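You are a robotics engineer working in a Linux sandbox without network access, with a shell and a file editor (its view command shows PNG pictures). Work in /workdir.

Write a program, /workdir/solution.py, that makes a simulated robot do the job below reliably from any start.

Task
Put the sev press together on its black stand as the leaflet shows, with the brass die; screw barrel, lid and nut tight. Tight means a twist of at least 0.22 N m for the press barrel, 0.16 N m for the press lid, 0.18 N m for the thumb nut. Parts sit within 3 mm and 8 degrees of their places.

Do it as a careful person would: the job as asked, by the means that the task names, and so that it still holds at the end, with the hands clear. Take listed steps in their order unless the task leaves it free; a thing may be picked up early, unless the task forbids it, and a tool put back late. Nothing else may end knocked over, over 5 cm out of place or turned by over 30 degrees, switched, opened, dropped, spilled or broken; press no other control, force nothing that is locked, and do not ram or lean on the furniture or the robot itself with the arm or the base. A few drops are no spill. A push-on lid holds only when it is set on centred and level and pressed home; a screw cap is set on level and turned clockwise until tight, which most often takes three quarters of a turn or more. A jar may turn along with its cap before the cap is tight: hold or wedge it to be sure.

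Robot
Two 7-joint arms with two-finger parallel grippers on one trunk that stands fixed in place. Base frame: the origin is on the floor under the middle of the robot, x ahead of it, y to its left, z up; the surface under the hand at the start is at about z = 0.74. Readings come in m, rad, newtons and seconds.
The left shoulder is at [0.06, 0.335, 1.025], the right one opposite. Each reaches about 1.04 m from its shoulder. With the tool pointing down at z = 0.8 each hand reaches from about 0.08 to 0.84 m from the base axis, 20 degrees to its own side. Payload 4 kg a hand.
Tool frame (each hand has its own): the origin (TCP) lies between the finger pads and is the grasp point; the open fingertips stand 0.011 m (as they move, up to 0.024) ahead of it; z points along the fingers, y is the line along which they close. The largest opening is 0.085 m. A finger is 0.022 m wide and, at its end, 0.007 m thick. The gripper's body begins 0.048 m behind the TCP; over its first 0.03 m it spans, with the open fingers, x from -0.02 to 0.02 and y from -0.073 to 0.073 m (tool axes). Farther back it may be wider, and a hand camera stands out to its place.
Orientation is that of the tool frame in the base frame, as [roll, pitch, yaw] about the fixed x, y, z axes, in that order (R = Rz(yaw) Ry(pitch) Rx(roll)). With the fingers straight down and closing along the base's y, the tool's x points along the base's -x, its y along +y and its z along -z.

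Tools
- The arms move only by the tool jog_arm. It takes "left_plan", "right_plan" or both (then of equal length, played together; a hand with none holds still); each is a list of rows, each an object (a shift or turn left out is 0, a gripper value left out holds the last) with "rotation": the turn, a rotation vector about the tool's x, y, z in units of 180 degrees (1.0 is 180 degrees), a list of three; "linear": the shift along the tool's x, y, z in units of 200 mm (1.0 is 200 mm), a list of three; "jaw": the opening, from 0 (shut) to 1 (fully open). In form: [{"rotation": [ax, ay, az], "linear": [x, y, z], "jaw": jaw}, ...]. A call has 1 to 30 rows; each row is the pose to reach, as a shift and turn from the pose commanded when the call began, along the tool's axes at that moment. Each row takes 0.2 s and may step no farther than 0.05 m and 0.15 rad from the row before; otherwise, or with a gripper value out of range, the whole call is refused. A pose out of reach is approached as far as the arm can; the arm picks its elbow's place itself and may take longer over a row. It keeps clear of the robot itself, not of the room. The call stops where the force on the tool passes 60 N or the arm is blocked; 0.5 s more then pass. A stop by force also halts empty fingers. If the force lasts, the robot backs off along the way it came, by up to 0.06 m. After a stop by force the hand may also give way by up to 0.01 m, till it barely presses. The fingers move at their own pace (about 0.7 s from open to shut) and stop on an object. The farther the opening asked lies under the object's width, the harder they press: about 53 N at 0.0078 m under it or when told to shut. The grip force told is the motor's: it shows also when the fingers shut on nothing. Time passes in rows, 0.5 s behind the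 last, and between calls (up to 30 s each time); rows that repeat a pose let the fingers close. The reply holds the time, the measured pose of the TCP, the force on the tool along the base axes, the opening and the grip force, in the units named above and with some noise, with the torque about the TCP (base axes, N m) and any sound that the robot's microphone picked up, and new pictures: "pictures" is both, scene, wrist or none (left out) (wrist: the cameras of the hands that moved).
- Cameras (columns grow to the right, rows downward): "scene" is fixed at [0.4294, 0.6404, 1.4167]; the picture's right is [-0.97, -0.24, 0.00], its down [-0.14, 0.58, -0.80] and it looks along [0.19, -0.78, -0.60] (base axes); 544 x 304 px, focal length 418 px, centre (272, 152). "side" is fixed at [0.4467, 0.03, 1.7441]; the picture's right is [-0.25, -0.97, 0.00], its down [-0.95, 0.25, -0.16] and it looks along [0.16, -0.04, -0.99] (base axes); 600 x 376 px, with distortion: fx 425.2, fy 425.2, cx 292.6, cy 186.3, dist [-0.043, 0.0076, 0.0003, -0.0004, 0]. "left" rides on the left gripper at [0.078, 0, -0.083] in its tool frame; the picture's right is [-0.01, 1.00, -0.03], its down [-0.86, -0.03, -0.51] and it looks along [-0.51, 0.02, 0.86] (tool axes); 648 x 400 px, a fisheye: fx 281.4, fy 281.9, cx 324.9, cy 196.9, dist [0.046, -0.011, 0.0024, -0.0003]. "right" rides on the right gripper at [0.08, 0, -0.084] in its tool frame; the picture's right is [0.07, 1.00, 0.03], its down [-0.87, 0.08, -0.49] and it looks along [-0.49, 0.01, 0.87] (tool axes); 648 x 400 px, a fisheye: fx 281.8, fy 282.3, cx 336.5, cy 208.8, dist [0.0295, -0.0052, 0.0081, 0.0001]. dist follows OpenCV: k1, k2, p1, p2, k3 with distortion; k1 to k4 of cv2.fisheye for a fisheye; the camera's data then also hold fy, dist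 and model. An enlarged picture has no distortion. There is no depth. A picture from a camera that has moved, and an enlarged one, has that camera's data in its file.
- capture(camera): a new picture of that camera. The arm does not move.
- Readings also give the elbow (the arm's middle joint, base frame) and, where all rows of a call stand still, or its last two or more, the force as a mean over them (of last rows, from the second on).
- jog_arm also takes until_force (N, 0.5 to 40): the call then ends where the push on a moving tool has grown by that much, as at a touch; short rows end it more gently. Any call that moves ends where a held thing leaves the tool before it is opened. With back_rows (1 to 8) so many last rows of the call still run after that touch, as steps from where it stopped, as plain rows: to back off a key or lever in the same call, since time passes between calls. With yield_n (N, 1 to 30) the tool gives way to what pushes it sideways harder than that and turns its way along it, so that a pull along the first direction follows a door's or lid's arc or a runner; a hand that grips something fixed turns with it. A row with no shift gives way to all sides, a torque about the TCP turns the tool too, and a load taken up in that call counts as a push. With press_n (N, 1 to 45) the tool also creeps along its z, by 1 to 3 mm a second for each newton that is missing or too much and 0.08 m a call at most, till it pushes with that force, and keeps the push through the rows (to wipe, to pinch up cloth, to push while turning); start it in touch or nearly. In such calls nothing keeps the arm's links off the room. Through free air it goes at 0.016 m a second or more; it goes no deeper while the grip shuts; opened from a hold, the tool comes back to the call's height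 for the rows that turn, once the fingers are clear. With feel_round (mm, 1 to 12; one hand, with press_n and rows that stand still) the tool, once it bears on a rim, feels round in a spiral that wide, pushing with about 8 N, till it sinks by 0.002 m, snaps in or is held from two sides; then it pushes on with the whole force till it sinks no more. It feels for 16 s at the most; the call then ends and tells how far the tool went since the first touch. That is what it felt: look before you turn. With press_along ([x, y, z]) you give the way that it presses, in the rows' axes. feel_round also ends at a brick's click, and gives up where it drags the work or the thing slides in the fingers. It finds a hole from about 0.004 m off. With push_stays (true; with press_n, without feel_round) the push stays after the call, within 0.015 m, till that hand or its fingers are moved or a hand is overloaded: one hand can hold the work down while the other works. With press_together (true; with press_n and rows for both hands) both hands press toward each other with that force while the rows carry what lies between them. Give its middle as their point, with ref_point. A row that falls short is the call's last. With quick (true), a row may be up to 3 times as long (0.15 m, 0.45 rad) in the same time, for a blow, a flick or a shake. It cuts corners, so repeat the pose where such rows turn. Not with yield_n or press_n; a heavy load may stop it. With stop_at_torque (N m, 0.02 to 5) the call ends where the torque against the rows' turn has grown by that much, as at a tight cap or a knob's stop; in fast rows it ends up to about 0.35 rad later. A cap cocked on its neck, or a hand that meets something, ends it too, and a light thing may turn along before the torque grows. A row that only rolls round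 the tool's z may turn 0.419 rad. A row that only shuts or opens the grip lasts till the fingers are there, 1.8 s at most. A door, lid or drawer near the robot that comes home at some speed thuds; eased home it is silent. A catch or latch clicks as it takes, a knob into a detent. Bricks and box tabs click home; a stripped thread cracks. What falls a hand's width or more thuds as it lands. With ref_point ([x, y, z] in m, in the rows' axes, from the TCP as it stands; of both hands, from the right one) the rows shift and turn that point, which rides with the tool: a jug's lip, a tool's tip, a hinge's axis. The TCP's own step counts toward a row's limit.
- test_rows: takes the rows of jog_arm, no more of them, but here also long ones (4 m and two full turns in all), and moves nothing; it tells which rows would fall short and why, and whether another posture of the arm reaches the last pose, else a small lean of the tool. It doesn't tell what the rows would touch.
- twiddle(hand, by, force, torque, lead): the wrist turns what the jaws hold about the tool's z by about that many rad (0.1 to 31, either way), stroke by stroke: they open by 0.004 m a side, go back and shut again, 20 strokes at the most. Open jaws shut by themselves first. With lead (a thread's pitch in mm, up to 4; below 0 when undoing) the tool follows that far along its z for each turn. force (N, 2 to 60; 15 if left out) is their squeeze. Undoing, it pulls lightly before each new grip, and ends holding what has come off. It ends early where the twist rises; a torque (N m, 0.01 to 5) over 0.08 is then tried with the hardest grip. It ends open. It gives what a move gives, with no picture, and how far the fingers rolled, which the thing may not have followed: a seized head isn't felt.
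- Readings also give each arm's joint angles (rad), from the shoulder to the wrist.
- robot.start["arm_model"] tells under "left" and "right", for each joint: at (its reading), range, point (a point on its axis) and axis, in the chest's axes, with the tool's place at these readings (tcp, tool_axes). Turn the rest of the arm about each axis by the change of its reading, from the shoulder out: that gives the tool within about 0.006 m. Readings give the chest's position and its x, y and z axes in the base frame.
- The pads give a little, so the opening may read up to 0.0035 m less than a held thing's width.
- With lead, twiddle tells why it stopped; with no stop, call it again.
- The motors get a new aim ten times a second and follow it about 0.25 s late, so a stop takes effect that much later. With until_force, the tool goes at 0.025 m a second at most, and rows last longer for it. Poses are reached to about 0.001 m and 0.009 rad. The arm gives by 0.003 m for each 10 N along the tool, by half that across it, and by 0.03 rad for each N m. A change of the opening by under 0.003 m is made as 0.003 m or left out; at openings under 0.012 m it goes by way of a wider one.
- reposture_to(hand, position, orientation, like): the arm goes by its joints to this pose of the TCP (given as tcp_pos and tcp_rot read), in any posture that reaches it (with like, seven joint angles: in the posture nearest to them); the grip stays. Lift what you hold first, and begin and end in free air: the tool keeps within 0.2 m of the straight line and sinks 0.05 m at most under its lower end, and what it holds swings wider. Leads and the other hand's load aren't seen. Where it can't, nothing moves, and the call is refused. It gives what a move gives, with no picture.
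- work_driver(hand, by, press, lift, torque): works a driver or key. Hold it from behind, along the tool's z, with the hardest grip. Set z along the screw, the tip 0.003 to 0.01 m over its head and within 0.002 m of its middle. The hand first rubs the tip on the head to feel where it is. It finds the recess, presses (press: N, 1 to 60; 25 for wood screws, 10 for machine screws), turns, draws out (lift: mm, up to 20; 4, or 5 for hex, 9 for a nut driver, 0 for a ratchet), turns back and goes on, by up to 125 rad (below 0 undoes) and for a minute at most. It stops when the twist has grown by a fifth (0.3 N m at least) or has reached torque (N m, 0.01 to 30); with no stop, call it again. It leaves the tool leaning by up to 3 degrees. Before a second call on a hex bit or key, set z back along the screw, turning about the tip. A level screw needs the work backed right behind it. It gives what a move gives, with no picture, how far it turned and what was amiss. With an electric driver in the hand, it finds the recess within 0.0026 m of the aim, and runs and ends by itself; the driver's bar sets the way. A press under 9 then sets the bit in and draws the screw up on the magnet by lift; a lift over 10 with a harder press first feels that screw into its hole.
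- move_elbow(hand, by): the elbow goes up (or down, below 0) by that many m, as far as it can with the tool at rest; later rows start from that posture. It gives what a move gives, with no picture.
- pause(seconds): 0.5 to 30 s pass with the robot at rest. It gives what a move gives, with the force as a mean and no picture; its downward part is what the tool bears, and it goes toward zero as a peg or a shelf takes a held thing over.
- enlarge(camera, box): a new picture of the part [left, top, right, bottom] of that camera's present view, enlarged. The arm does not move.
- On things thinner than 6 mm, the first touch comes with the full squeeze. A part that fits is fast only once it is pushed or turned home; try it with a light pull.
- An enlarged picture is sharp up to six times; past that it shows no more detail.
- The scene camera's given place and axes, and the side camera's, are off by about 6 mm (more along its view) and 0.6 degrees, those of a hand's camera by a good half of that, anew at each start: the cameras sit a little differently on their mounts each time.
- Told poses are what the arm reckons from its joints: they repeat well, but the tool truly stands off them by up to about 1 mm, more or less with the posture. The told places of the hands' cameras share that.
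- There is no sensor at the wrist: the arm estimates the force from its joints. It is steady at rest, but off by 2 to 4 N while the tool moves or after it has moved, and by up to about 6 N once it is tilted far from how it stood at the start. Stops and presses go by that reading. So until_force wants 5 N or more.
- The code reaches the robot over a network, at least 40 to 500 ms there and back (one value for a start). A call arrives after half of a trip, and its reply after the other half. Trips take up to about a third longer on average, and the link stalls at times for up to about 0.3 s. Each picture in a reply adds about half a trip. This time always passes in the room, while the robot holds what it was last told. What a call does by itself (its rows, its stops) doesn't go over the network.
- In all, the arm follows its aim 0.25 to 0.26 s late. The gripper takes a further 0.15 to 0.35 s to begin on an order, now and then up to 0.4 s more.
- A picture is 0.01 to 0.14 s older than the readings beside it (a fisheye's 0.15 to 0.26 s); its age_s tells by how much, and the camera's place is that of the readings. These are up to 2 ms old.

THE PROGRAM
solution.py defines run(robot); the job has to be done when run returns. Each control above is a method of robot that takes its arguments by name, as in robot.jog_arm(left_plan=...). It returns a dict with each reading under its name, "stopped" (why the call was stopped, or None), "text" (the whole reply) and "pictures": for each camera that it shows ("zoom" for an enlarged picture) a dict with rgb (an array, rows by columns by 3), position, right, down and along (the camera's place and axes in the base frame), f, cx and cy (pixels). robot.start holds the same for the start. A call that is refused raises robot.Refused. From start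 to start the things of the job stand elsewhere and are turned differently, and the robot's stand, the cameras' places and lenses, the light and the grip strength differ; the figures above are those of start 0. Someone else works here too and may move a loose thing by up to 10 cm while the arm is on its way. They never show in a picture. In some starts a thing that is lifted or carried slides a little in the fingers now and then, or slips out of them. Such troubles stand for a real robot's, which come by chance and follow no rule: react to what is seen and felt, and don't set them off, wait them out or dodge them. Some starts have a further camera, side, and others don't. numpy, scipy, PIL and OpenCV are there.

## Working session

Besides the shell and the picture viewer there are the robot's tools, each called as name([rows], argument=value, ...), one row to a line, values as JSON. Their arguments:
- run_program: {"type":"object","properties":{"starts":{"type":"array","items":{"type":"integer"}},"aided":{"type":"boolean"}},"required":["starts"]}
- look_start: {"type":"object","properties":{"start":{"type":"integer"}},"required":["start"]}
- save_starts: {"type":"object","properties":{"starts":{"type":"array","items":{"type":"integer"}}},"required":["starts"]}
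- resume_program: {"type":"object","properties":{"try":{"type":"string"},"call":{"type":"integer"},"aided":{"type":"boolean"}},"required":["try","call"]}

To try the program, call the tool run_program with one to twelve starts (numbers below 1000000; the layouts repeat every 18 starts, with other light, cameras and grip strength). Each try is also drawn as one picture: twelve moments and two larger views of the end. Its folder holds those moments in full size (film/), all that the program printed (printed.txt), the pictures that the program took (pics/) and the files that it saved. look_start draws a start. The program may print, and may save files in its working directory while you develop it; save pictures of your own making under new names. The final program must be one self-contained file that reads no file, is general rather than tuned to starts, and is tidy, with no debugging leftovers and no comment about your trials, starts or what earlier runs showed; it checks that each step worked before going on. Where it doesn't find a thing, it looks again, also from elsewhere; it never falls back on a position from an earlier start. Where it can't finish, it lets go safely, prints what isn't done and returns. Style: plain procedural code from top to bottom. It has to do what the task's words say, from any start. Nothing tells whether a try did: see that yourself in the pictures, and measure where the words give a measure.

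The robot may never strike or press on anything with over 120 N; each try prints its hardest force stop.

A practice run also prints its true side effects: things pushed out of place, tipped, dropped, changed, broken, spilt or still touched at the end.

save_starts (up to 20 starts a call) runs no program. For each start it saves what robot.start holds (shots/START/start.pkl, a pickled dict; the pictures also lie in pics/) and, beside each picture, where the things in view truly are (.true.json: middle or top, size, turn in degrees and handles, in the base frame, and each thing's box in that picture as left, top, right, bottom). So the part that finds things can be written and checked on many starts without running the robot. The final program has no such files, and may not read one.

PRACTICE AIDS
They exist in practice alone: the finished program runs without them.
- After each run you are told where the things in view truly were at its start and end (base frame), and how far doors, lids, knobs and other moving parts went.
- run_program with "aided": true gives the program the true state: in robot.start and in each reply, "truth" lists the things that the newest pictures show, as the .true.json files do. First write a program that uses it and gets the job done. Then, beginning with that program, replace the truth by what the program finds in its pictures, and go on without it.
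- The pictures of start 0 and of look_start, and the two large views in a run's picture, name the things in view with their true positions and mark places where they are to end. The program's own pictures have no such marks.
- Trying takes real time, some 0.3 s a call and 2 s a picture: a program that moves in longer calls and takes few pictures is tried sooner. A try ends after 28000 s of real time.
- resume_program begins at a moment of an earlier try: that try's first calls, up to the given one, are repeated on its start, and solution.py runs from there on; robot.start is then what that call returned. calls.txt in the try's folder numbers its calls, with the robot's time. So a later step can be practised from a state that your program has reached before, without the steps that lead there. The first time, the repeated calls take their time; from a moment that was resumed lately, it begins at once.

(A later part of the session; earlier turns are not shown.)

run_program(starts=[113,115,118], aided=true)

```text
start 113: the program ran to its end; ended at 906 s after 333 calls; force stops 0; side effects: none; picture: runs/038_start113/film.png
truly, at the start (base frame, m): fine sev die middle [0.535, -0.074, 0.74], turned -6.0 degrees; sealing ring middle [0.588, -0.157, 0.739], turned -49.0 degrees; press plunger middle [0.622, -0.305, 0.813], turned -59.0 degrees; rubber buffer middle [0.738, 0.12, 0.742], turned -45.0 degrees; press handle middle [0.707, -0.269, 0.744], turned -58.0 degrees; steel washer middle [0.728, 0.197, 0.75], turned -68.0 degrees; press barrel middle [0.636, 0.11, 0.767], turned 116.0 degrees; press lid middle [0.55, -0.256, 0.744], turned -163.0 degrees; thumb nut middle [0.551, 0.077, 0.741], turned 59.0 degrees; star die middle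 [0.566, 0.193, 0.74], turned -38.0 degrees; ribbon die middle [0.55, 0.293, 0.74], turned -112.0 degrees; wide spacer middle [0.535, 0.406, 0.747], turned -102.0 degrees
truly, at the end (base frame, m): fine sev die middle [0.535, -0.074, 0.74], turned -6.0 degrees; sealing ring middle [0.588, -0.157, 0.739], turned -49.0 degrees; press plunger middle [0.622, -0.305, 0.813], turned -59.0 degrees; rubber buffer middle [0.738, 0.12, 0.742], turned -45.0 degrees; press handle middle [0.282, -0.175, 0.744], turned 131.0 degrees; steel washer middle [0.728, 0.197, 0.75], turned -68.0 degrees; press barrel middle [0.636, 0.11, 0.767], turned 116.0 degrees; press lid middle [0.443, -0.198, 0.744], turned -7.0 degrees; thumb nut middle [0.551, 0.077, 0.741], turned 59.0 degrees; ribbon die middle [0.55, 0.293, 0.74], turned -112.0 degrees; wide spacer middle [0.535, 0.406, 0.747], turned -102.0 degrees; star die middle [0.566, 0.193, 0.74], turned -38.0 degrees; end collar middle [0.634, 0.419, 0.739], turned -88.0 degrees; narrow spacer middle [0.679, 0.381, 0.741], turned -32.0 degrees; narrow spacer middle [0.679, 0.463, 0.741], turned -102.0 degrees; washer rest middle [0.731, 0.197, 0.742], turned -67.0 degrees
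The press is together, with barrel, lid and nut tight.

start 115: the program ran to its end; ended at 618 s after 242 calls; force stops 0; side effects: none; picture: runs/038_start115/film.png
truly, at the start (base frame, m): fine sev die middle [0.558, -0.214, 0.747], turned -175.0 degrees; sealing ring middle [0.399, 0.075, 0.746], turned 171.0 degrees; press plunger middle [0.465, -0.066, 0.82], turned 119.0 degrees; rubber buffer middle [0.486, 0.05, 0.749], turned 119.0 degrees; press handle middle [0.55, 0.144, 0.751], turned -177.0 degrees; steel washer middle [0.559, -0.313, 0.757], turned -76.0 degrees; press barrel middle [0.776, 0.289, 0.77], turned -69.0 degrees; press lid middle [0.696, 0.11, 0.751], turned 149.0 degrees; thumb nut middle [0.695, -0.18, 0.748], turned 121.0 degrees; star die middle [0.558, 0.258, 0.747], turned -82.0 degrees; ribbon die middle [0.505, 0.318, 0.747], turned -57.0 degrees; washer rest middle [0.555, -0.315, 0.749], turned -60.0 degrees; wide spacer middle [0.527, 0.397, 0.754], turned -96.0 degrees; narrow spacer middle [0.574, 0.428, 0.748], turned -42.0 degrees; knurled nut middle [0.705, 0.372, 0.747], turned -113.0 degrees; narrow spacer middle [0.62, 0.457, 0.748], turned -138.0 degrees
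truly, at the end (base frame, m): fine sev die middle [0.558, -0.214, 0.747], turned -175.0 degrees; sealing ring middle [0.399, 0.075, 0.746], turned 171.0 degrees; press plunger middle [0.465, -0.066, 0.82], turned 119.0 degrees; rubber buffer middle [0.486, 0.05, 0.749], turned 119.0 degrees; press handle middle [0.349, 0.203, 0.751], turned 167.0 degrees; steel washer middle [0.559, -0.313, 0.757], turned -76.0 degrees; press barrel middle [0.776, 0.289, 0.77], turned -69.0 degrees; press lid middle [0.488, 0.14, 0.751], turned 145.0 degrees; thumb nut middle [0.695, -0.18, 0.748], turned 121.0 degrees; ribbon die middle [0.505, 0.318, 0.747], turned -57.0 degrees; washer rest middle [0.555, -0.315, 0.749], turned -60.0 degrees; wide spacer middle [0.527, 0.397, 0.754], turned -96.0 degrees; star die middle [0.558, 0.258, 0.747], turned -82.0 degrees; narrow spacer middle [0.574, 0.428, 0.748], turned -42.0 degrees; narrow spacer middle [0.62, 0.457, 0.748], turned -138.0 degrees; end collar middle [0.526, 0.52, 0.746], turned -99.0 degrees
The press is together, with barrel, lid and nut tight.

start 118: the program ran to its end; ended at 805 s after 308 calls; force stops 0; side effects: none; picture: runs/038_start118/film.png
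truly, at the start (base frame, m): fine sev die middle [0.702, 0.356, 0.75], turned 172.0 degrees; sealing ring middle [0.618, 0.11, 0.748], turned -4.0 degrees; press plunger middle [0.557, -0.208, 0.822], turned 21.0 degrees; rubber buffer middle [0.56, -0.055, 0.751], turned 133.0 degrees; press handle middle [0.496, 0.177, 0.753], turned 47.0 degrees; steel washer middle [0.75, 0.209, 0.759], turned 75.0 degrees; press barrel middle [0.748, -0.087, 0.773], turned -56.0 degrees; press lid middle [0.632, -0.051, 0.753], turned 119.0 degrees; thumb nut middle [0.502, -0.133, 0.75], turned 150.0 degrees; star die middle [0.627, 0.212, 0.75], turned -148.0 degrees; ribbon die middle [0.591, 0.296, 0.75], turned -63.0 degrees
truly, at the end (base frame, m): fine sev die middle [0.702, 0.356, 0.75], turned 172.0 degrees; sealing ring middle [0.618, 0.11, 0.748], turned -4.0 degrees; press plunger middle [0.557, -0.208, 0.822], turned 21.0 degrees; rubber buffer middle [0.56, -0.055, 0.751], turned 133.0 degrees; press handle middle [0.404, -0.025, 0.753], turned -68.0 degrees; steel washer middle [0.75, 0.209, 0.759], turned 75.0 degrees; press barrel middle [0.748, -0.087, 0.773], turned -56.0 degrees; press lid middle [0.453, 0.225, 0.753], turned -158.0 degrees; thumb nut middle [0.502, -0.133, 0.75], turned 150.0 degrees; ribbon die middle [0.591, 0.296, 0.75], turned -63.0 degrees; wide spacer middle [0.581, 0.483, 0.756], turned -144.0 degrees; star die middle [0.627, 0.212, 0.75], turned -148.0 degrees; narrow spacer middle [0.656, 0.5, 0.75], turned -61.0 degrees; end collar middle [0.582, 0.578, 0.748], turned -102.0 degrees; narrow spacer middle [0.716, 0.446, 0.75], turned -43.0 degrees; end collar middle [0.64, 0.577, 0.748], turned -110.0 degrees
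The press is together, with barrel, lid and nut tight.
```

```bash
cd /workdir && ls && ls runs | tail -12 && grep -E "UPSET|NOW|TROUBLE|set down" runs/038_*/log.txt | cut -c1-220 | head -60
```

```text
exp
mk.sh
pics
runs
shots
solution.py
src
start0
tools
037_start111
037_start112
037_start113
037_start114
037_start115
037_start116
037_start117
037_start118
037_start119
038_start113
038_start115
038_start118
runs/038_start113/log.txt:c46 v21 t100 UPSET handle
runs/038_start113/log.txt:c66 v31 t165 set down handle [0.426 -0.1807 0.793 0.4282 -0 1]
runs/038_start113/log.txt:c87 v41 t230 NOW handle 0 0
runs/038_start113/log.txt:c87 v41 t230 UPSET handle
runs/038_start113/log.txt:c107 v51 t298 set down handle [0.3928 0.0019 0.793 0.3528 -0 -1]
runs/038_start113/log.txt:c128 v61 t363 NOW handle 0 0
runs/038_start113/log.txt:c128 v61 t363 UPSET lid
runs/038_start113/log.txt:c168 v83 t476 NOW lid 3.142 180
runs/038_start113/log.txt:c185 v85 t507 set down lid [0.4347 -0.1813 0.7877 -0.3922 -0.764 0]
runs/038_start113/log.txt:c203 v95 t570 NOW lid 1.571 90
runs/038_start113/log.txt:c216 v97 t588 set down lid [0.44 -0.19 0.78 -1.26 0.78 0]
runs/038_start113/log.txt:c235 v107 t648 NOW lid 3.142 None
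runs/038_start113/log.txt:c249 v109 t668 set down lid [0.4208 -0.1892 0.787 -1.186 -0.77 0]
runs/038_start113/log.txt:c267 v119 t723 NOW lid 1.571 90
runs/038_start113/log.txt:c281 v121 t743 set down lid [0.4451 -0.1954 0.7801 -0.4518 -0.6 0]
runs/038_start113/log.txt:c287 v121 t757 UPSET handle
runs/038_start113/log.txt:c308 v131 t820 set down handle [0.3 -0.16 0.79 2.22 -0 1]
runs/038_start113/log.txt:c329 v141 t890 NOW handle 0 0
runs/038_start115/log.txt:c45 v21 t82 UPSET handle
runs/038_start115/log.txt:c64 v31 t139 set down handle [0.3779 0.2117 0.8007 -0.3289 -0 1]
runs/038_start115/log.txt:c84 v41 t196 NOW handle 0 0
runs/038_start115/log.txt:c84 v41 t196 UPSET handle
runs/038_start115/log.txt:c103 v51 t250 set down handle [0.2625 0.0692 0.8007 -0.958 -0 -1]
runs/038_start115/log.txt:c125 v61 t312 NOW handle 0 0
runs/038_start115/log.txt:c125 v61 t312 UPSET lid
runs/038_start115/log.txt:c169 v83 t426 NOW lid 1.571 90
runs/038_start115/log.txt:c179 v85 t438 set down lid [0.49 0.16 0.8 -1.59 0.6 0]
runs/038_start115/log.txt:c198 v95 t488 NOW lid 0 0
runs/038_start115/log.txt:c198 v95 t488 UPSET handle
runs/038_start115/log.txt:c217 v105 t544 set down handle [0.3558 0.2337 0.8007 -0.3716 -0 -1]
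runs/038_start115/log.txt:c238 v115 t603 NOW handle 0 0
runs/038_start118/log.txt:c47 v21 t99 UPSET handle
runs/038_start118/log.txt:c72 v31 t163 set down handle [0.4471 0.0133 0.8033 -1.119 -0 -1]
runs/038_start118/log.txt:c94 v41 t235 NOW handle 0 0
runs/038_start118/log.txt:c94 v41 t235 UPSET handle
runs/038_start118/log.txt:c116 v51 t301 set down handle [0.4797 0.1537 0.8033 -0.4348 -0 -1]
runs/038_start118/log.txt:c137 v61 t361 NOW handle 0 0
runs/038_start118/log.txt:c137 v61 t361 UPSET lid
runs/038_start118/log.txt:c182 v83 t481 NOW lid 3.142 180
runs/038_start118/log.txt:c196 v85 t499 set down lid [0.4259 -0.0082 0.7984 0.424 -0.768 0]
runs/038_start118/log.txt:c216 v95 t562 NOW lid 1.571 90
runs/038_start118/log.txt:c235 v97 t592 set down lid [0.4508 0.2763 0.7904 -0.5453 -0.565 0]
runs/038_start118/log.txt:c253 v107 t647 NOW lid 3.142 None
runs/038_start118/log.txt:c258 v108 t654 TROUBLE the lid is no longer where it was
runs/038_start118/log.txt:c263 v108 t672 UPSET handle
runs/038_start118/log.txt:c283 v118 t726 set down handle [0.4316 -0.0128 0.8033 -1.173 -0 -1]
runs/038_start118/log.txt:c304 v128 t792 NOW handle 0 0
```

```bash
cd /workdir && cat mk.sh && cat exp/log.py && wc -l src/*.py && cat src/a_motion.py
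```

```text
#!/bin/bash
cd /workdir; cat src/[a-y]_*.py "$@" > solution.py; python -c "import solution" && rm -rf __pycache__


import pickle,time,traceback,os
_T0=time.time(); _N=[0,0]; _TRUTH={}; _ELB=[0,-99]; _STK=[]
_NM={'fine sev die':'die','sealing ring':'ring','press barrel':'barrel','press plunger':'plunger','press lid':'lid','rubber buffer':'buffer','press handle':'handle','steel washer':'washer','thumb nut':'nut'}
def _f(x):
    if isinstance(x,np.ndarray): return '['+' '.join('%.4g'%round(float(v),4 if abs(x).max()<1.2 else 2) for v in x.ravel())+']'
    if isinstance(x,(float,np.floating)): return '%.4g'%round(float(x),4)
    return str(x)
def note(*a):
    if a[0]=='stroke' and len(a)>3: _STK[:]=a; return
    if a[0]=='twist': a=_STK[:3]+[a[1]]+_STK[4:]
    if str(a[0])=='test' and 'every row' in a[1]: return
    with open('log.txt','a') as f: f.write('c%d v%d t%d '%(_N[0],_N[1]-1,S.read['t'])+' '.join(map(_f,a))+'\n')
_call,_make_view,_run,_fit_part=call,make_view,run,fit_part
def call(name,**k):
    b={h:S.read[h+'_joint angles'] for h in HANDS}
    r=_call(name,**k); _N[0]+=1
    if name in('jog_arm','move_elbow','test_rows'):
        with open('moves.pkl','ab') as f: pickle.dump((_N[0],name,k,b,dict(S.aim),{x:r[x] for x in r if x not in('pictures','truth','arm_model')}),f)
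    if 'truth' in r:
        _TRUTH.clear(); _TRUTH.update({_NM[t['name']]:t for t in r['truth'] or [] if t['name'] in _NM})
    if name in('jog_arm','reposture_to'):
        extra=[l[:110] for l in r['text'].split('\n') if l and not l.startswith(('left_','right_','chest','t:','left joints','right joints','stops so far','hardest')) and 'as much as was asked' not in l and 'torque grew' not in l and 'pics/' not in l and 'picture' not in l[:12]]
        if extra: note('   >>',extra)
        if S.axis and S.middle-r['right_elbow'][1]>.52 and _N[0]>_ELB[1]+40: note('   ELBOW',S.middle-r['right_elbow'][1],r['right_elbow']); _ELB[1]=_N[0]
    return r
def make_view(hand,picture,held_at,gap):
    c=dict(picture); c['rgb']=cv2.imencode('.png',np.asarray(picture['rgb']),[cv2.IMWRITE_PNG_COMPRESSION,1])[1]
    c.update(hand=hand,tool=held_at,gap=gap,mount=S.mount[hand],call=_N[0],tag=[f.name for f in traceback.extract_stack()[-6:-1]],truth=dict(_TRUTH),built=list(S.built),hold=S.holds.get(hand),axis=dict(S.axis))
    with open('views.pkl','ab') as f: pickle.dump(c,f)
    _N[1]+=1
    n=list(PARTS)[min(len(S.built),8)]
    if n in _TRUTH and 'survey' not in c['tag'] and S.axis:
        t=(n,_TRUTH[n]['centre'],_TRUTH[n]['tilt'],_TRUTH[n]['yaw'])
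        if t!=_ELB[0]: note('   true',*t)
        _ELB[0]=t
    return _make_view(hand,picture,held_at,gap)
def debug_look(hand,text):
    note('  dbg',text); close_view(hand,tool(hand)[0]+tool(hand)[1][:,2]*0.02,0.045)
def fit_part(name,d):
    note('=====',name,'real',round(time.time()-_T0),'cpu',round(time.process_time()))
    with open('state.pkl','ab') as f: pickle.dump((name,_N[0],{k:v for k,v in vars(S).items() if k in('shoulder','aim','mount','axis','built','decoys','table_tone','handle','table','stand','long_side','middle','fitted','chest','arms','walls','nut')}),f)
    if name==globals().get('_UNTIL'): raise Lost('dev end')
    _fit_part(name,d)
def run(robot):
    try: _run(robot)
    except Exception: print(traceback.format_exc()[-900:]); note('CRASH',traceback.format_exc())
    note('end real',round(time.time()-_T0),'cpu',round(time.process_time()))
_call2=call
def call(name,**k):
    if time.time()-_T0>globals().get('_LIMIT',8000): raise RuntimeError('dev time limit')
    return _call2(name,**k)
  287 src/a_motion.py
  108 src/b_vision.py
  167 src/c_shapes.py
  192 src/d_room.py
  107 src/e_find.py
  284 src/f_parts.py
  244 src/g_plan.py
  376 src/h_steps.py
  191 src/i_job.py
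 1956 total
"""Puts the sev press together on its stand, working from the pictures of the two hand cameras."""
from contextlib import suppress
from itertools import product
from types import SimpleNamespace

import cv2
import numpy as np
from scipy import ndimage
from scipy.optimize import least_squares
from scipy.spatial import cKDTree
from scipy.spatial.transform import Rotation

UP = np.array([0.0, 0.0, 1.0])
LEVEL = np.eye(3)
QUARTER = np.pi / 2
HANDS = ("left", "right")
OTHER = {"left": "right", "right": "left"}
SIDE = {"left": 1.0, "right": -1.0}
FULL_GAP = 0.085
UPPER_ARM, FOREARM = 0.42, 0.315
WRIST_BACK = 0.31      # from the TCP back to the wrist joint
ARM_REACH = 0.722      # from the shoulder to the wrist joint, with a reserve
ARM_FOLDED = 0.4       # with the wrist joint nearer than this, the elbow swings out

S = SimpleNamespace()  # the robot, its last readings and all that has been found out so far


class Trouble(Exception):
    """A step did not go as planned, and may be tried again."""


class Lost(Exception):
    """The job can't go on."""


# ---------------------------------------------------------------- poses and moves
# A pose is [x, y, z, heading, lean, roll]. The camera stands on the side of the heading, and the
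# fingers swing toward that side by the lean. With no roll they close along a level line.

def wrap(angle):
    return (angle + np.pi) % (2 * np.pi) - np.pi


def toward(heading):
    return np.array([np.cos(heading), np.sin(heading), 0.0])


def spin(angle):
    return Rotation.from_rotvec(UP * angle).as_matrix()


def tilted(angle):
    return Rotation.from_rotvec([0, angle, 0]).as_matrix()


def axes(heading, lean, roll=0.0):
    return Rotation.from_euler("ZXY", [heading, roll, -lean]).as_matrix() * [1, -1, -1]


def apart(one, other):
    return np.hypot(one[0] - other[0], one[1] - other[1])


def shifted(pose, by):
    return np.r_[pose[:3] + by, pose[3:]]


def swung(pose, centre, angle):
    """A pose turned about the upright line through a centre."""
    return np.r_[centre + spin(angle) @ (pose[:3] - centre), pose[3] + angle, pose[4:]]


def bearing(hand, point):
    return np.arctan2(point[1] - S.shoulder[hand][1], point[0] - S.shoulder[hand][0])


def outward(hand, point, heading):
    """A heading, counted so that the wrist never turns through its stop."""
    return bearing(hand, point) + wrap(heading - bearing(hand, point))


def tool(hand):
    """The measured place and axes of a tool."""
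    turn = Rotation.from_euler("xyz", S.read[hand + "_tcp_rot"])
    return np.array(S.read[hand + "_tcp_pos"]), turn.as_matrix()


def pose_of(hand):
    """The pose that a hand was last sent to."""
    place, turn = S.aim[hand]
    heading, roll, back = Rotation.from_matrix(turn * [1, -1, -1]).as_euler("ZXY")
    return np.r_[place, outward(hand, place, heading), -back, roll]


def call(name, **arguments):
    reply = getattr(S.robot, name)(**arguments)
    if "left_tcp_pos" in reply:
        S.read = reply
    return reply


def steps(start, poses, step=0.045, turn=0.14):
    """Cuts the way through some poses into pieces that are short enough for rows."""
    out = []
    for pose in poses:
        change = pose - start
        angle = np.linalg.norm(change[3:]) * (1 + max(abs(start[5]), abs(pose[5])) / 2)
        count = int(max(np.linalg.norm(change[:3]) / step, angle / turn) - 1e-6) + 1
        out += [start + change * (k + 1) / count for k in range(count)]
        start = pose
    return out


def rows_for(hand, poses, gap=None):
    place, turn = S.aim[hand]
    rows = []
    for pose in poses:
        rotation = Rotation.from_matrix(turn.T @ axes(*pose[3:])).as_rotvec()
        rows.append({"linear": (turn.T @ (pose[:3] - place) / 0.2).tolist(), "rotation": (rotation / np.pi).tolist()})
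        if gap is not None:
            rows[-1]["jaw"] = float(np.clip(gap / FULL_GAP, 0, 1))
    return rows


def arm_at(hand, joints):
    """For some joint angles: the tool's place and axes, and a point on each joint's axis and its direction."""
    model, shift, turn, points, lines = S.arms[hand], S.chest, LEVEL, [], []
    swings = Rotation.from_rotvec((joints - model["at"])[:, None] * model["axis"]).as_matrix()
    for point, line, swing in zip(model["point"], model["axis"], swings):
        points.append(shift + turn @ point)
        lines.append(turn @ line)
        shift, turn = points[-1] - turn @ swing @ point, turn @ swing
    return shift + turn @ model["tcp"], turn @ np.transpose(model["tool_axes"]), np.array(points), np.array(lines)


def off_walls(points):
    return np.minimum(points[..., 1] - S.walls[0], S.walls[1] - points[..., 1])


def safe_rows(hand, poses):
    """How many poses an arm can go through before its elbow nears a wall, its joints moving no more than they must."""
    joints, (low, high) = np.array(S.read[hand + "_joint angles"]), np.transpose(S.arms[hand]["range"])
    low, high = np.minimum(low + 0.15, joints), np.maximum(high - 0.15, joints)
    least = min(off_walls(arm_at(hand, joints)[2][3]) - 0.002, 0.085)
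    for count, pose in enumerate(poses):
        for share in (3, 2, 1, 1):
            place, turn, points, lines = arm_at(hand, joints)
            miss = np.r_[pose[:3] - place, Rotation.from_matrix(axes(*pose[3:]) @ turn.T).as_rotvec()]
            effect = np.hstack([np.cross(lines, place - points), lines])
            joints += effect @ np.linalg.solve(effect.T @ effect + 1e-4 * np.eye(6), miss / share)
        swerve = min(0.6 * abs(joints - np.clip(joints, low, high)).max(), 0.11)   # to spare a joint its stop
        if off_walls(points[3]) - swerve < least:
            return count
    return np.inf


def raise_elbow(hand):
    with suppress(S.robot.Refused):
        call("move_elbow", hand=hand, by=0.3)


def play(ways, gap=None, **options):
    """Plays lists of row poses, one for each hand that moves, and ends at the first stop."""
    count, last = max(len(way) for way in ways.values()), 0
    while last < count:
        first, last = last, min(last + 30, count)
        for hand, way in ways.items():
            if safe_rows(hand, way[first:first + 3]) < 3:
                note("   >> elbow guard", hand, np.array(S.read[hand + "_elbow"]), S.walls)
                raise_elbow(hand)
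            last = min(last, first + safe_rows(hand, way[first:last]))
            if last == first:
                raise Trouble(f"the {hand} elbow would come too near a wall")
        parts = {hand: [way[min(k, len(way) - 1)] for k in range(first, last)] for hand, way in ways.items()}
        plans = {hand + "_plan": rows_for(hand, part, gap) for hand, part in parts.items()}
        reply = call("jog_arm", **plans, **{**options, **({"pictures": "none"} if last < count else {})})
        for hand, part in parts.items():
            S.aim[hand] = (part[-1][:3], axes(*part[-1][3:]))
            if reply["stopped"] or "press_n" in options or f"{hand} hand out of reach" in reply["text"]:
                S.aim[hand] = tool(hand)
        if "left the tool" in str(reply["stopped"]):
            S.holds.clear()
            raise Trouble("a part has slipped out of the fingers")
        if reply["stopped"]:
            break
    return reply


def move(hand, *poses, gap=None, step=0.045, turn=0.14, **options):
    return play({hand: steps(pose_of(hand), poses, step, turn)}, gap, **options)


def can_follow(hand, poses):
    chosen = [poses[k] for k in np.unique(np.linspace(0, len(poses) - 1, 30).astype(int))]
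    try:
        text = call("test_rows", **{hand + "_plan": rows_for(hand, chosen)})["text"]
    except S.robot.Refused as refusal:
        note("test refused", refusal)
        return False
    note("test", text[:150])
    return "every row is in reach" in text and safe_rows(hand, poses) >= len(poses)


def gap_of(hand):
    return S.read[hand + "_finger_gap"]


def force_of(hand):
    return S.read[hand + "_grip_force"]


def grip(hand, gap):
    call("jog_arm", **{hand + "_plan": [{"jaw": float(np.clip(gap / FULL_GAP, 0, 1))}]})
    return gap_of(hand)


def stretch(hand, pose):
    """How far the wrist joint is from the shoulder."""
    return np.linalg.norm(pose[:3] - axes(*pose[3:])[:, 2] * WRIST_BACK - S.shoulder[hand])


def strain(hand, pose):
    """How awkward a pose is for an arm with its elbow up; infinite where it can't be had."""
    turn = axes(*pose[3:])
    wrist = pose[:3] - turn[:, 2] * WRIST_BACK
    length = stretch(hand, pose)
    if not ARM_FOLDED - 0.07 < length <= ARM_REACH:
        return np.inf
    slope = (np.arcsin((wrist - S.shoulder[hand])[2] / length)
             - np.arccos((length ** 2 + FOREARM ** 2 - UPPER_ARM ** 2) / (2 * length * FOREARM)))
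    forearm = (toward(bearing(hand, wrist)) * np.cos(slope) + UP * np.sin(slope)) @ turn
    bend, roll = np.arccos(forearm[2]), np.arctan2(forearm[1], forearm[0])
    if bend > 1.9 or abs(roll) > 2.7:
        return np.inf
    return 15 * max(length - 0.69, ARM_FOLDED + 0.02 - length, 0) + 3 * max(0.35 - bend, 0) + 0.12 * roll ** 2


def within_reach(hand, pose):
    """The pose, shifted toward the shoulder or away from it as far as needed."""
    pose = pose.copy()
    for _ in range(20):
        length = stretch(hand, pose)
        excess = length - np.clip(length, ARM_FOLDED - 0.07, ARM_REACH)
        if excess == 0:
            break
        pose[:3] -= (excess + 0.0005 * np.sign(excess)) * toward(bearing(hand, pose))
    return pose


def begin(robot):
    S.robot, S.read = robot, robot.start
    S.chest, S.arms = np.array(robot.start["chest position"]), robot.start["arm_model"]
    S.shoulder = {hand: S.chest + S.arms[hand]["point"][1] for hand in HANDS}
    S.aim = {hand: tool(hand) for hand in HANDS}
    S.mount = {hand: np.zeros(6) for hand in HANDS}
    S.wide, S.table_tone, S.axis, S.lying, S.holds = {}, {}, {}, {}, {}
    S.built, S.tried, S.missed, S.hemmed, S.doubts = [], [], [], [], []
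    S.decoys = {name: [] for name in PARTS}
    S.mishaps = 0
    S.handle = 0.0
    S.table = 0.74
    S.middle = 0.1
    S.walls = GRID[0, [0, -1], 1]
    S.room = np.ones((*GRID.shape[:2], 1))


def rest_pose(hand):
    return np.array([0.46, S.middle + SIDE[hand] * 0.29, 1.06, 0, 0.3, 0])


def straighten(hand):
    """Brings an arm to rest by its joints, with the elbow up and a little inward."""
    pose, side = rest_pose(hand), SIDE[hand]
    for swivel in (1.2, 1.1, 1.3, 0.8, 0.4):
        with suppress(S.robot.Refused):
            call("reposture_to", hand=hand, position=pose[:3].tolist(),
                 orientation=Rotation.from_matrix(axes(*pose[3:])).as_euler("xyz").tolist(),
                 like=[-swivel * side, 0.2, -swivel * side, 1.8, 0.2 * side, 1.05, 0])
            S.aim[hand] = (pose[:3], axes(*pose[3:]))
            note("straighten", hand, swivel, S.read[hand + "_elbow"])
            return


def elbow_out(hand):
    """How far an elbow has swung outward from the upright plane through the shoulder and the wrist."""
    place, turn = tool(hand)
    return (S.read[hand + "_elbow"] - S.shoulder[hand]) @ toward(bearing(hand, place - turn[:, 2] * WRIST_BACK) + SIDE[hand] * QUARTER)
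```

```bash
cd /workdir && cat exp/tip.py && cat src/b_vision.py src/c_shapes.py
```

```text
_LIMIT=2000
def upset(name):
    part=find(name)
    if name=='handle':
        hand=snatch(part); h=S.holds[hand]; h.axis=np.array([0,1.,0]); set_down(hand)
    else:
        part.place=part.place+UP*height_of(name); part.turn=part.turn@tilted(np.pi); part.stance=LOOKS[name][1][1]
        part.name='lid'; way=plan(part,False); part.place=part.place-UP*height_of(name); part.turn=LEVEL
        take(way[0],part,way[1]); hand=way[0]
        end=way[2].copy(); end[4]=1.1 if way[1][4]<0 else -.8; end[2]+=.012
        travel(hand,end); release(hand,.075); move(hand,within_reach(hand,shifted(pose_of(hand),UP*.15)))
def assemble():
    for name in ('handle','handle','lid','handle'):
        try:
            note('UPSET',name); upset(name)
            for _ in range(4):
                part=find(name); note('NOW',name,part.stance[0],_TRUTH.get(name,{}).get('tilt'))
                if stands(part): break
                shift_aside(part)
        except (Trouble,S.robot.Refused) as e: note('TROUBLE',e); let_go()
def take_stock(): pass


# ---------------------------------------------------------------- pictures

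def mounted(view, mount):
    """The place and axes of a view's camera, with a shift and turn on its bracket."""
    turn = view.tool[1]
    twist = turn @ Rotation.from_rotvec(mount[3:]).as_matrix() @ turn.T
    return view.told_eye + turn @ mount[:3], twist @ view.told_axes


def make_view(hand, picture, held_at, gap):
    view = SimpleNamespace(hand=hand, lens=picture, rgb=np.asarray(picture["rgb"]), tool=held_at)
    view.told_eye = np.array(picture["position"], float)
    view.told_axes = np.column_stack([picture[key] for key in ("right", "down", "along")])
    view.eye, view.axes = mounted(view, S.mount[hand])
    view.tone = np.log(view.rgb.astype(np.float32) + 12)
    smooth = cv2.GaussianBlur(view.tone, (0, 0), 0.7 if "model" in picture else 1.2)
    view.du = cv2.Sobel(smooth, -1, 1, 0) / 8
    view.dv = cv2.Sobel(smooth, -1, 0, 1) / 8
    uu, vv, uv = (view.du ** 2).sum(2), (view.dv ** 2).sum(2), (view.du * view.dv).sum(2)
    view.slope = np.sqrt(uu + vv)
    view.grain = max(float(np.percentile(view.slope, 25)), 0.002)
    view.edges = {0: np.dstack([uu - vv, 2 * uv]) / (uu + vv + (5 * view.grain) ** 2)[..., None]}
    view.clear = np.ones_like(view.slope)
    for box in finger_boxes(gap):
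        blank(view, held_at[0] + box_points(-box[0], *box, 0.02) @ held_at[1].T)
    return view


def blank(view, corners):
    """Marks what a convex thing covers in a view as hidden."""
    cv2.fillConvexPoly(view.clear, cv2.convexHull(np.clip(project(view, corners), -9000, 9000).astype(np.int32)), 0)


def project(view, points, camera=None):
    eye, turn = camera or (view.eye, view.axes)
    lens = view.lens
    local = (points - eye) @ turn
    if lens.get("model") == "fisheye":
        off = np.hypot(local[..., 0], local[..., 1]) + 1e-12
        angle = np.arctan2(off, local[..., 2])
        scale = angle * np.polyval([*lens["dist"][::-1], 1], angle ** 2) / off
    else:
        scale = 1 / np.maximum(local[..., 2], 1e-4)
    focal = np.array([lens["f"], lens.get("fy", lens["f"])])
    return local[..., :2] * scale[..., None] * focal + [lens["cx"] - 0.5, lens["cy"] - 0.5]


def read_at(image, pixels, outside=0.0):
    """An image's values at a two-dimensional array of pixel places."""
    return cv2.remap(image, pixels.astype(np.float32), None, cv2.INTER_LINEAR,
                     borderMode=cv2.BORDER_CONSTANT, borderValue=(outside,) * 4)


def disc(radius):
    span = np.arange(-int(radius), int(radius) + 1)
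    return (np.hypot(*np.meshgrid(span, span)) <= radius).astype(np.uint8)


def colour_against(view, ground):
    """How much lighter, redder and yellower than some ground each pixel is."""
    red, green, blue = cv2.split(cv2.GaussianBlur(view.tone, (0, 0), 0.6) - ground)
    return np.dstack([(red + green + blue) / 3, red - green, green - blue])


def mark_table(view):
    """Finds the bare table in a wide view, and every pixel's colour as against the table's."""
    calm = (cv2.GaussianBlur(view.slope, (0, 0), 0.8) < 2.5 * view.grain + 0.012).astype(np.uint8)
    calm[view.rgb.max(2) < 25] = 0
    count, labels, stats, _ = cv2.connectedComponentsWithStats(cv2.erode(calm, disc(3)), connectivity=4)
    height, width = calm.shape
    middle = np.bincount(labels[:height * 3 // 4, width // 4:width * 3 // 4].ravel(), minlength=count)
    core = (labels == 1 + middle[1:].argmax()).astype(np.uint8)
    small = cv2.resize(np.dstack([view.tone, np.ones_like(view.slope)]) * core[..., None], None,
                       fx=0.25, fy=0.25, interpolation=cv2.INTER_AREA)
    spread = sum(cv2.GaussianBlur(small, (0, 0), size) * share for size, share in ((2, 1), (6, 0.03), (40, 0.001)))
    ground = cv2.resize(spread[..., :3] / (spread[..., 3:] + 1e-12), (width, height))
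    S.table_tone[view.hand] = np.median(view.tone[core > 0], 0)
    view.colour, view.bare = colour_against(view, ground), cv2.dilate(core, disc(4.5)).astype(np.float32)


def wide_view(hand, reply):
    S.wide[hand] = make_view(hand, reply["pictures"][hand], tool(hand), gap_of(hand))
    return S.wide[hand]


def close_view(hand, point, radius):
    """An enlarged picture of what lies round a point."""
    wide, (place, turn) = S.wide[hand], tool(hand)
    as_then = wide.tool[0] + wide.tool[1] @ turn.T @ (point - place)
    half = min(radius / np.linalg.norm(as_then - wide.eye) * wide.lens["f"], 190)
    middle = np.clip(project(wide, as_then), half, np.array(wide.rgb.shape[1::-1]) - half)
    reply = call("enlarge", camera=hand, box=[int(value) for value in np.r_[middle - half, middle + half]])
    view = make_view(hand, reply["pictures"]["zoom"], tool(hand), gap_of(hand))
    view.colour, view.bare = colour_against(view, S.table_tone[hand]), 0
    return view


def camera_on(hand):
    """Where a hand's camera is, in the tool's frame."""
    wide = S.wide[hand]
    return wide.tool[1].T @ (wide.eye - wide.tool[0])


def viewpoint(hand, eye, heading, lean):
    """The pose that brings a hand's camera to a place, or near it."""
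    return within_reach(hand, np.r_[eye - axes(heading, lean) @ camera_on(hand), heading, lean, 0])


# ---------------------------------------------------------------- shapes, and fitting them to pictures
# Round things are given by their section: (radius, height above the foot) in mm.

SECTIONS = {
    "neck": [(18.9, 0), (26.2, 3.2)],
    "die": [(0, 0), (22.5, 0), (22.5, 11), (19.8, 11), (19.8, 2), (0, 2)],
    "ring": [(23.4, 0), (26.7, 0), (26.7, 8), (23.4, 8)],
    "barrel": [(28, 0), (30.4, -0.4), (30.4, 20.8), (25.4, 24.8), (25.4, 118.6), (22.5, 118.2), (22.5, 19), (28, 19)],
    "plunger": [(0, 0), (21.6, 0), (21.6, 10.5), (5.9, 10.5), (5.9, 125), (4, 126), (4, 154), (3, 156), (0, 156)],
    "stud": [(0, 143), (4, 143), (4, 154.5), (3, 156), (0, 156)],
    "lid": [(26, 0), (29.4, 0), (29.4, 18), (6.7, 18), (6.7, 14), (26, 14)],
    "buffer": [(6.6, 0.5), (12.9, 0.4), (12.9, 13.6), (6.6, 13.5)],
    "washer": [(4.7, 0), (11.9, 0), (11.9, 2), (4.7, 2)],
    "nut": [(5, 0.2), (13.8, 0.6), (13.8, 11.4), (5, 11.8)],
}
# Other things are given by chains of straight edges, in mm. The pads are in the tool's frame.
CHAINS = {
    "handle": [[(11, 60, 14), (-11, 60, 14), (-11, -60, 14), (11, -60, 14), (11, 60, 14)],
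               [(4.7, 4.7, 18), (-4.7, 4.7, 18), (-4.7, -4.7, 18), (4.7, -4.7, 18), (4.7, 4.7, 18)]],
    "handle on edge": [[(7, 60, 0), (7, 60, 18), (7, -60, 18), (7, -60, 0), (7, 60, 0)]],
    "rest": [[(20, 20, 3), (-20, 20, 3), (-20, -20, 3), (20, -20, 3), (20, 20, 3)],
             [(12, 3.8, 14), (17.6, 3.8, 14), (17.6, -3.8, 14), (12, -3.8, 14)],
             [(-12, 3.8, 14), (-17.6, 3.8, 14), (-17.6, -3.8, 14), (-12, -3.8, 14)]],
    "plate": [[(54, 69, 8), (-54, 69, 8), (-54, -69, 8), (54, -69, 8), (54, 69, 8)]],
    "pads": [np.multiply(chain, [1, side, 1]) for side in (1, -1) for chain in (
        [(11, 42.6, -26.2), (11, 49.4, -26.2), (11, 49.4, 11)], [(9.8, 42.6, 9.4), (9.8, 49.4, 9.4)],
        [(11, 42.6, 11), (-11, 42.6, 11), (-11, 42.6, -26.2)])],
}
NECK = 0.079   # from the table up to the ledge in the neck
LOOSE = [0.004, 0.004, 0.004, 0.001, 0.001, 0.05]


def height_of(name):
    return max(corner[-1] for corner in SECTIONS.get(name) or CHAINS[name][-1]) / 1000


def outline(name, eye):
    """Points on those edges of a thing that show from the eye, and the edges' directions (its own frame)."""
    points, directions = [], []
    chains = CHAINS.get(name, [])
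    if name == "handle" and abs(eye[0]) > 1.2 * abs(eye[2]):
        chains = np.multiply(CHAINS["handle on edge"], [np.sign(eye[0]), 1, 1])
    for chain in chains:
        for start, end in zip(np.array(chain[:-1]) / 1000, np.array(chain[1:]) / 1000):
            share = np.linspace(0.15, 0.85, 10 + int(np.linalg.norm(end - start) / 0.005))[:, None]
            points.append(start + share * (end - start))
            directions.append((end - start) / np.linalg.norm(end - start) + 0 * share)
    if points:
        return np.vstack(points), np.vstack(directions)
    section = np.array(SECTIONS[name]) / 1000
    for (radius, height), (next_radius, next_height) in zip(section, np.roll(section, -1, 0)):
        if radius == 0:
            continue
        angle = np.linspace(0, 2 * np.pi, 24 + int(radius * 1200), endpoint=False)
        points.append(np.column_stack([radius * np.cos(angle), radius * np.sin(angle), height + 0 * angle]))
        directions.append(np.column_stack([-np.sin(angle), np.cos(angle), 0 * angle]))
        if radius == next_radius and next_height > height + 0.01 and np.hypot(*eye[:2]) > max(2 * radius, 0.3 * abs(eye[2])):
            for sign in (1, -1):
                side = toward(np.arctan2(eye[1], eye[0]) + sign * np.arccos(radius / np.hypot(*eye[:2])))
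                heights = np.arange(height + 0.002, next_height - 0.001, 0.003)[:, None]
                points.append(radius * side + heights * UP)
                directions.append(UP + 0 * heights)
    points, directions = np.vstack(points), np.vstack(directions)
    solid = cv2.fillPoly(np.zeros((900, 200), np.uint8), [np.round(section * 5000 + [0, 50]).astype(np.int32)], 255)
    rays = (eye - points) / np.linalg.norm(eye - points, axis=1)[:, None]
    ways = points[:, None] + rays[:, None] * np.arange(0.001, 0.12, 0.001)[:, None]
    cells = np.dstack([np.hypot(ways[..., 0], ways[..., 1]), ways[..., 2]]) * 5000 + [0, 50]
    shown = read_at(cv2.erode(solid, None), cells).max(1) < 128
    return points[shown], directions[shown]


def outline_in(view, name, place, turn):
    """A thing's outline in a view: points in its own frame, their pixels, and the edges' normals there."""
    own, directions = outline(name, turn.T @ (view.eye - place))
    pixels = project(view, place + own @ turn.T)
    along = project(view, place + (own + directions * 1e-4) @ turn.T) - pixels
    normals = along[:, ::-1] * [1, -1] / (np.linalg.norm(along, axis=1)[:, None] + 1e-12)
    clear = read_at(view.clear, pixels[None])[0] > 0.5
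    return own[clear], pixels[clear], normals[clear]


def edge_scores(view, name, place, turn, shifts, blur=0.0):
    """How well a thing's outline lies on the edges of a view (0 to 1), for each of some shifts."""
    own, _, normals = outline_in(view, name, place, turn)
    if len(own) < 12:
        return np.zeros(len(shifts))
    size = round(blur * view.lens["f"] / np.linalg.norm(place - view.eye))
    if size not in view.edges:
        crest = view.slope / (cv2.dilate(view.slope, disc(2)) + 1e-9)
        view.edges[size] = cv2.GaussianBlur(view.edges[0] * crest[..., None] ** 2, (0, 0), size)
    seen = read_at(view.edges[size], project(view, place + own @ turn.T + np.asarray(shifts)[:, None]))
    doubled = np.column_stack([normals[:, 0] ** 2 - normals[:, 1] ** 2, 2 * normals[:, 0] * normals[:, 1]])
    return (seen * doubled).sum(2).mean(1)


def level_shifts(reach, spacing):
    ticks = np.arange(-round(reach / spacing), round(reach / spacing) + 1) * spacing
    return np.array([[x, y, 0] for x in ticks for y in ticks if np.hypot(x, y) <= reach * 1.01])


def nearest_edges(view, name, place, turn, window):
    """For each point of an outline, the strongest edge close by: point, pixel, normal and weight (1/px)."""
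    own, pixels, normals = outline_in(view, name, place, turn)
    if not len(own):
        return own, pixels, normals, np.zeros(0)
    per_metre = view.lens["f"] / np.linalg.norm(place + own @ turn.T - view.eye, axis=1)
    share = np.linspace(-1, 1, 41)
    probes = pixels[:, None] + normals[:, None] * (np.maximum(window * per_metre, 1.5)[:, None] * share)[..., None]
    across = read_at(view.du, probes) * normals[:, None, :1] + read_at(view.dv, probes) * normals[:, None, 1:]
    strength = np.linalg.norm(across, axis=2) / view.grain
    peaks = (strength == ndimage.maximum_filter1d(strength, 3, axis=1)) & (abs(share) < 1)
    merit = peaks * strength / (strength + 8) * np.exp(-share ** 2)
    rows, best = np.arange(len(own)), merit.argmax(1)
    weights = np.clip((strength * peaks)[rows, best] / 6 - 0.3, 0, 1)
    return own, probes[rows, best], normals, weights / np.maximum(per_metre * window / 4, 0.3)


def score_of(views, name, place, turn):
    """How well a thing fits some views. Views from different postures may disagree a little."""
    leeway = level_shifts(0.0015 * (np.linalg.norm(views[0].eye - views[-1].eye) > 0.01), 0.00025)
    shown = np.array([len(outline_in(view, name, place, turn)[0]) for view in views])
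    whole = sum(len(outline(name, turn.T @ (view.eye - place))[0]) for view in views)
    scores = [edge_scores(view, name, place, turn, leeway @ view.axes.T).max() for view in views]
    return shown @ scores / max(shown.sum(), whole / 2)


def fit_shape(views, name, place, turn, slack, frame, windows):
    """Fits a thing's place and axes to the edges; slack is how far each shift and turn may well be off."""
    middle = UP * height_of(name) / 2

    def moved(change):
        new_turn = Rotation.from_rotvec(frame @ (change[3:] * slack[3:])).as_matrix() @ turn
        return place + frame @ (change[:3] * slack[:3]) + (turn - new_turn) @ middle, new_turn

    def misfit(change, found):
        new_place, new_turn = moved(change)
        off = np.concatenate([((project(view, new_place + own @ new_turn.T) - pixels) * normals).sum(1) * weights
                              for view, (own, pixels, normals, weights) in zip(views, found)])
        return np.r_[0.4 * np.sign(off) * np.sqrt(np.log1p(off ** 2)), change]

    change = np.zeros(6)
    for window in windows:
        found = [nearest_edges(view, name, *moved(change), window) for view in views]
        change = least_squares(misfit, change, args=(found,), max_nfev=15).x
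    place, turn = moved(change)
    return SimpleNamespace(name=name, place=place, turn=turn, score=score_of(views, name, place, turn))


def locate(views, name, place, turn, reach, slack, twists=(0,), depth=0.0, frame=LEVEL, seeds=4):
    """Searches for a thing along a frame's x and y, round its z, and in depth, and fits it."""
    spacing = np.clip(reach / 10, 0.0004, 0.0018)
    sight = (views[0].eye - place) / np.linalg.norm(views[0].eye - place)
    shifts = np.vstack([level_shifts(reach, spacing) @ frame.T + sight * rise
                        for rise in np.arange(-depth, depth + 1e-6, 0.004)])
    middle = turn[:, 2] * height_of(name) / 2
    tries = [(place + middle - twist @ middle, twist @ turn)
             for twist in Rotation.from_rotvec(np.outer(twists, frame[:, 2])).as_matrix()]
    scores = np.array([sum(edge_scores(view, name, *start, shifts, spacing / 2) for view in views) for start in tries])
    fits = []
    for _ in range(seeds):
        which, shift = np.unravel_index(scores.argmax(), scores.shape)
        fits.append(fit_shape(views, name, tries[which][0] + shifts[shift], tries[which][1], np.array(slack), frame,
                              (spacing + 0.0008, 0.001, 0.0006)))
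        scores[:, np.linalg.norm(np.cross(shifts - shifts[shift], sight), axis=1) < 1.6 * spacing] = -np.inf
    return max(fits, key=lambda fit: fit.score)
```

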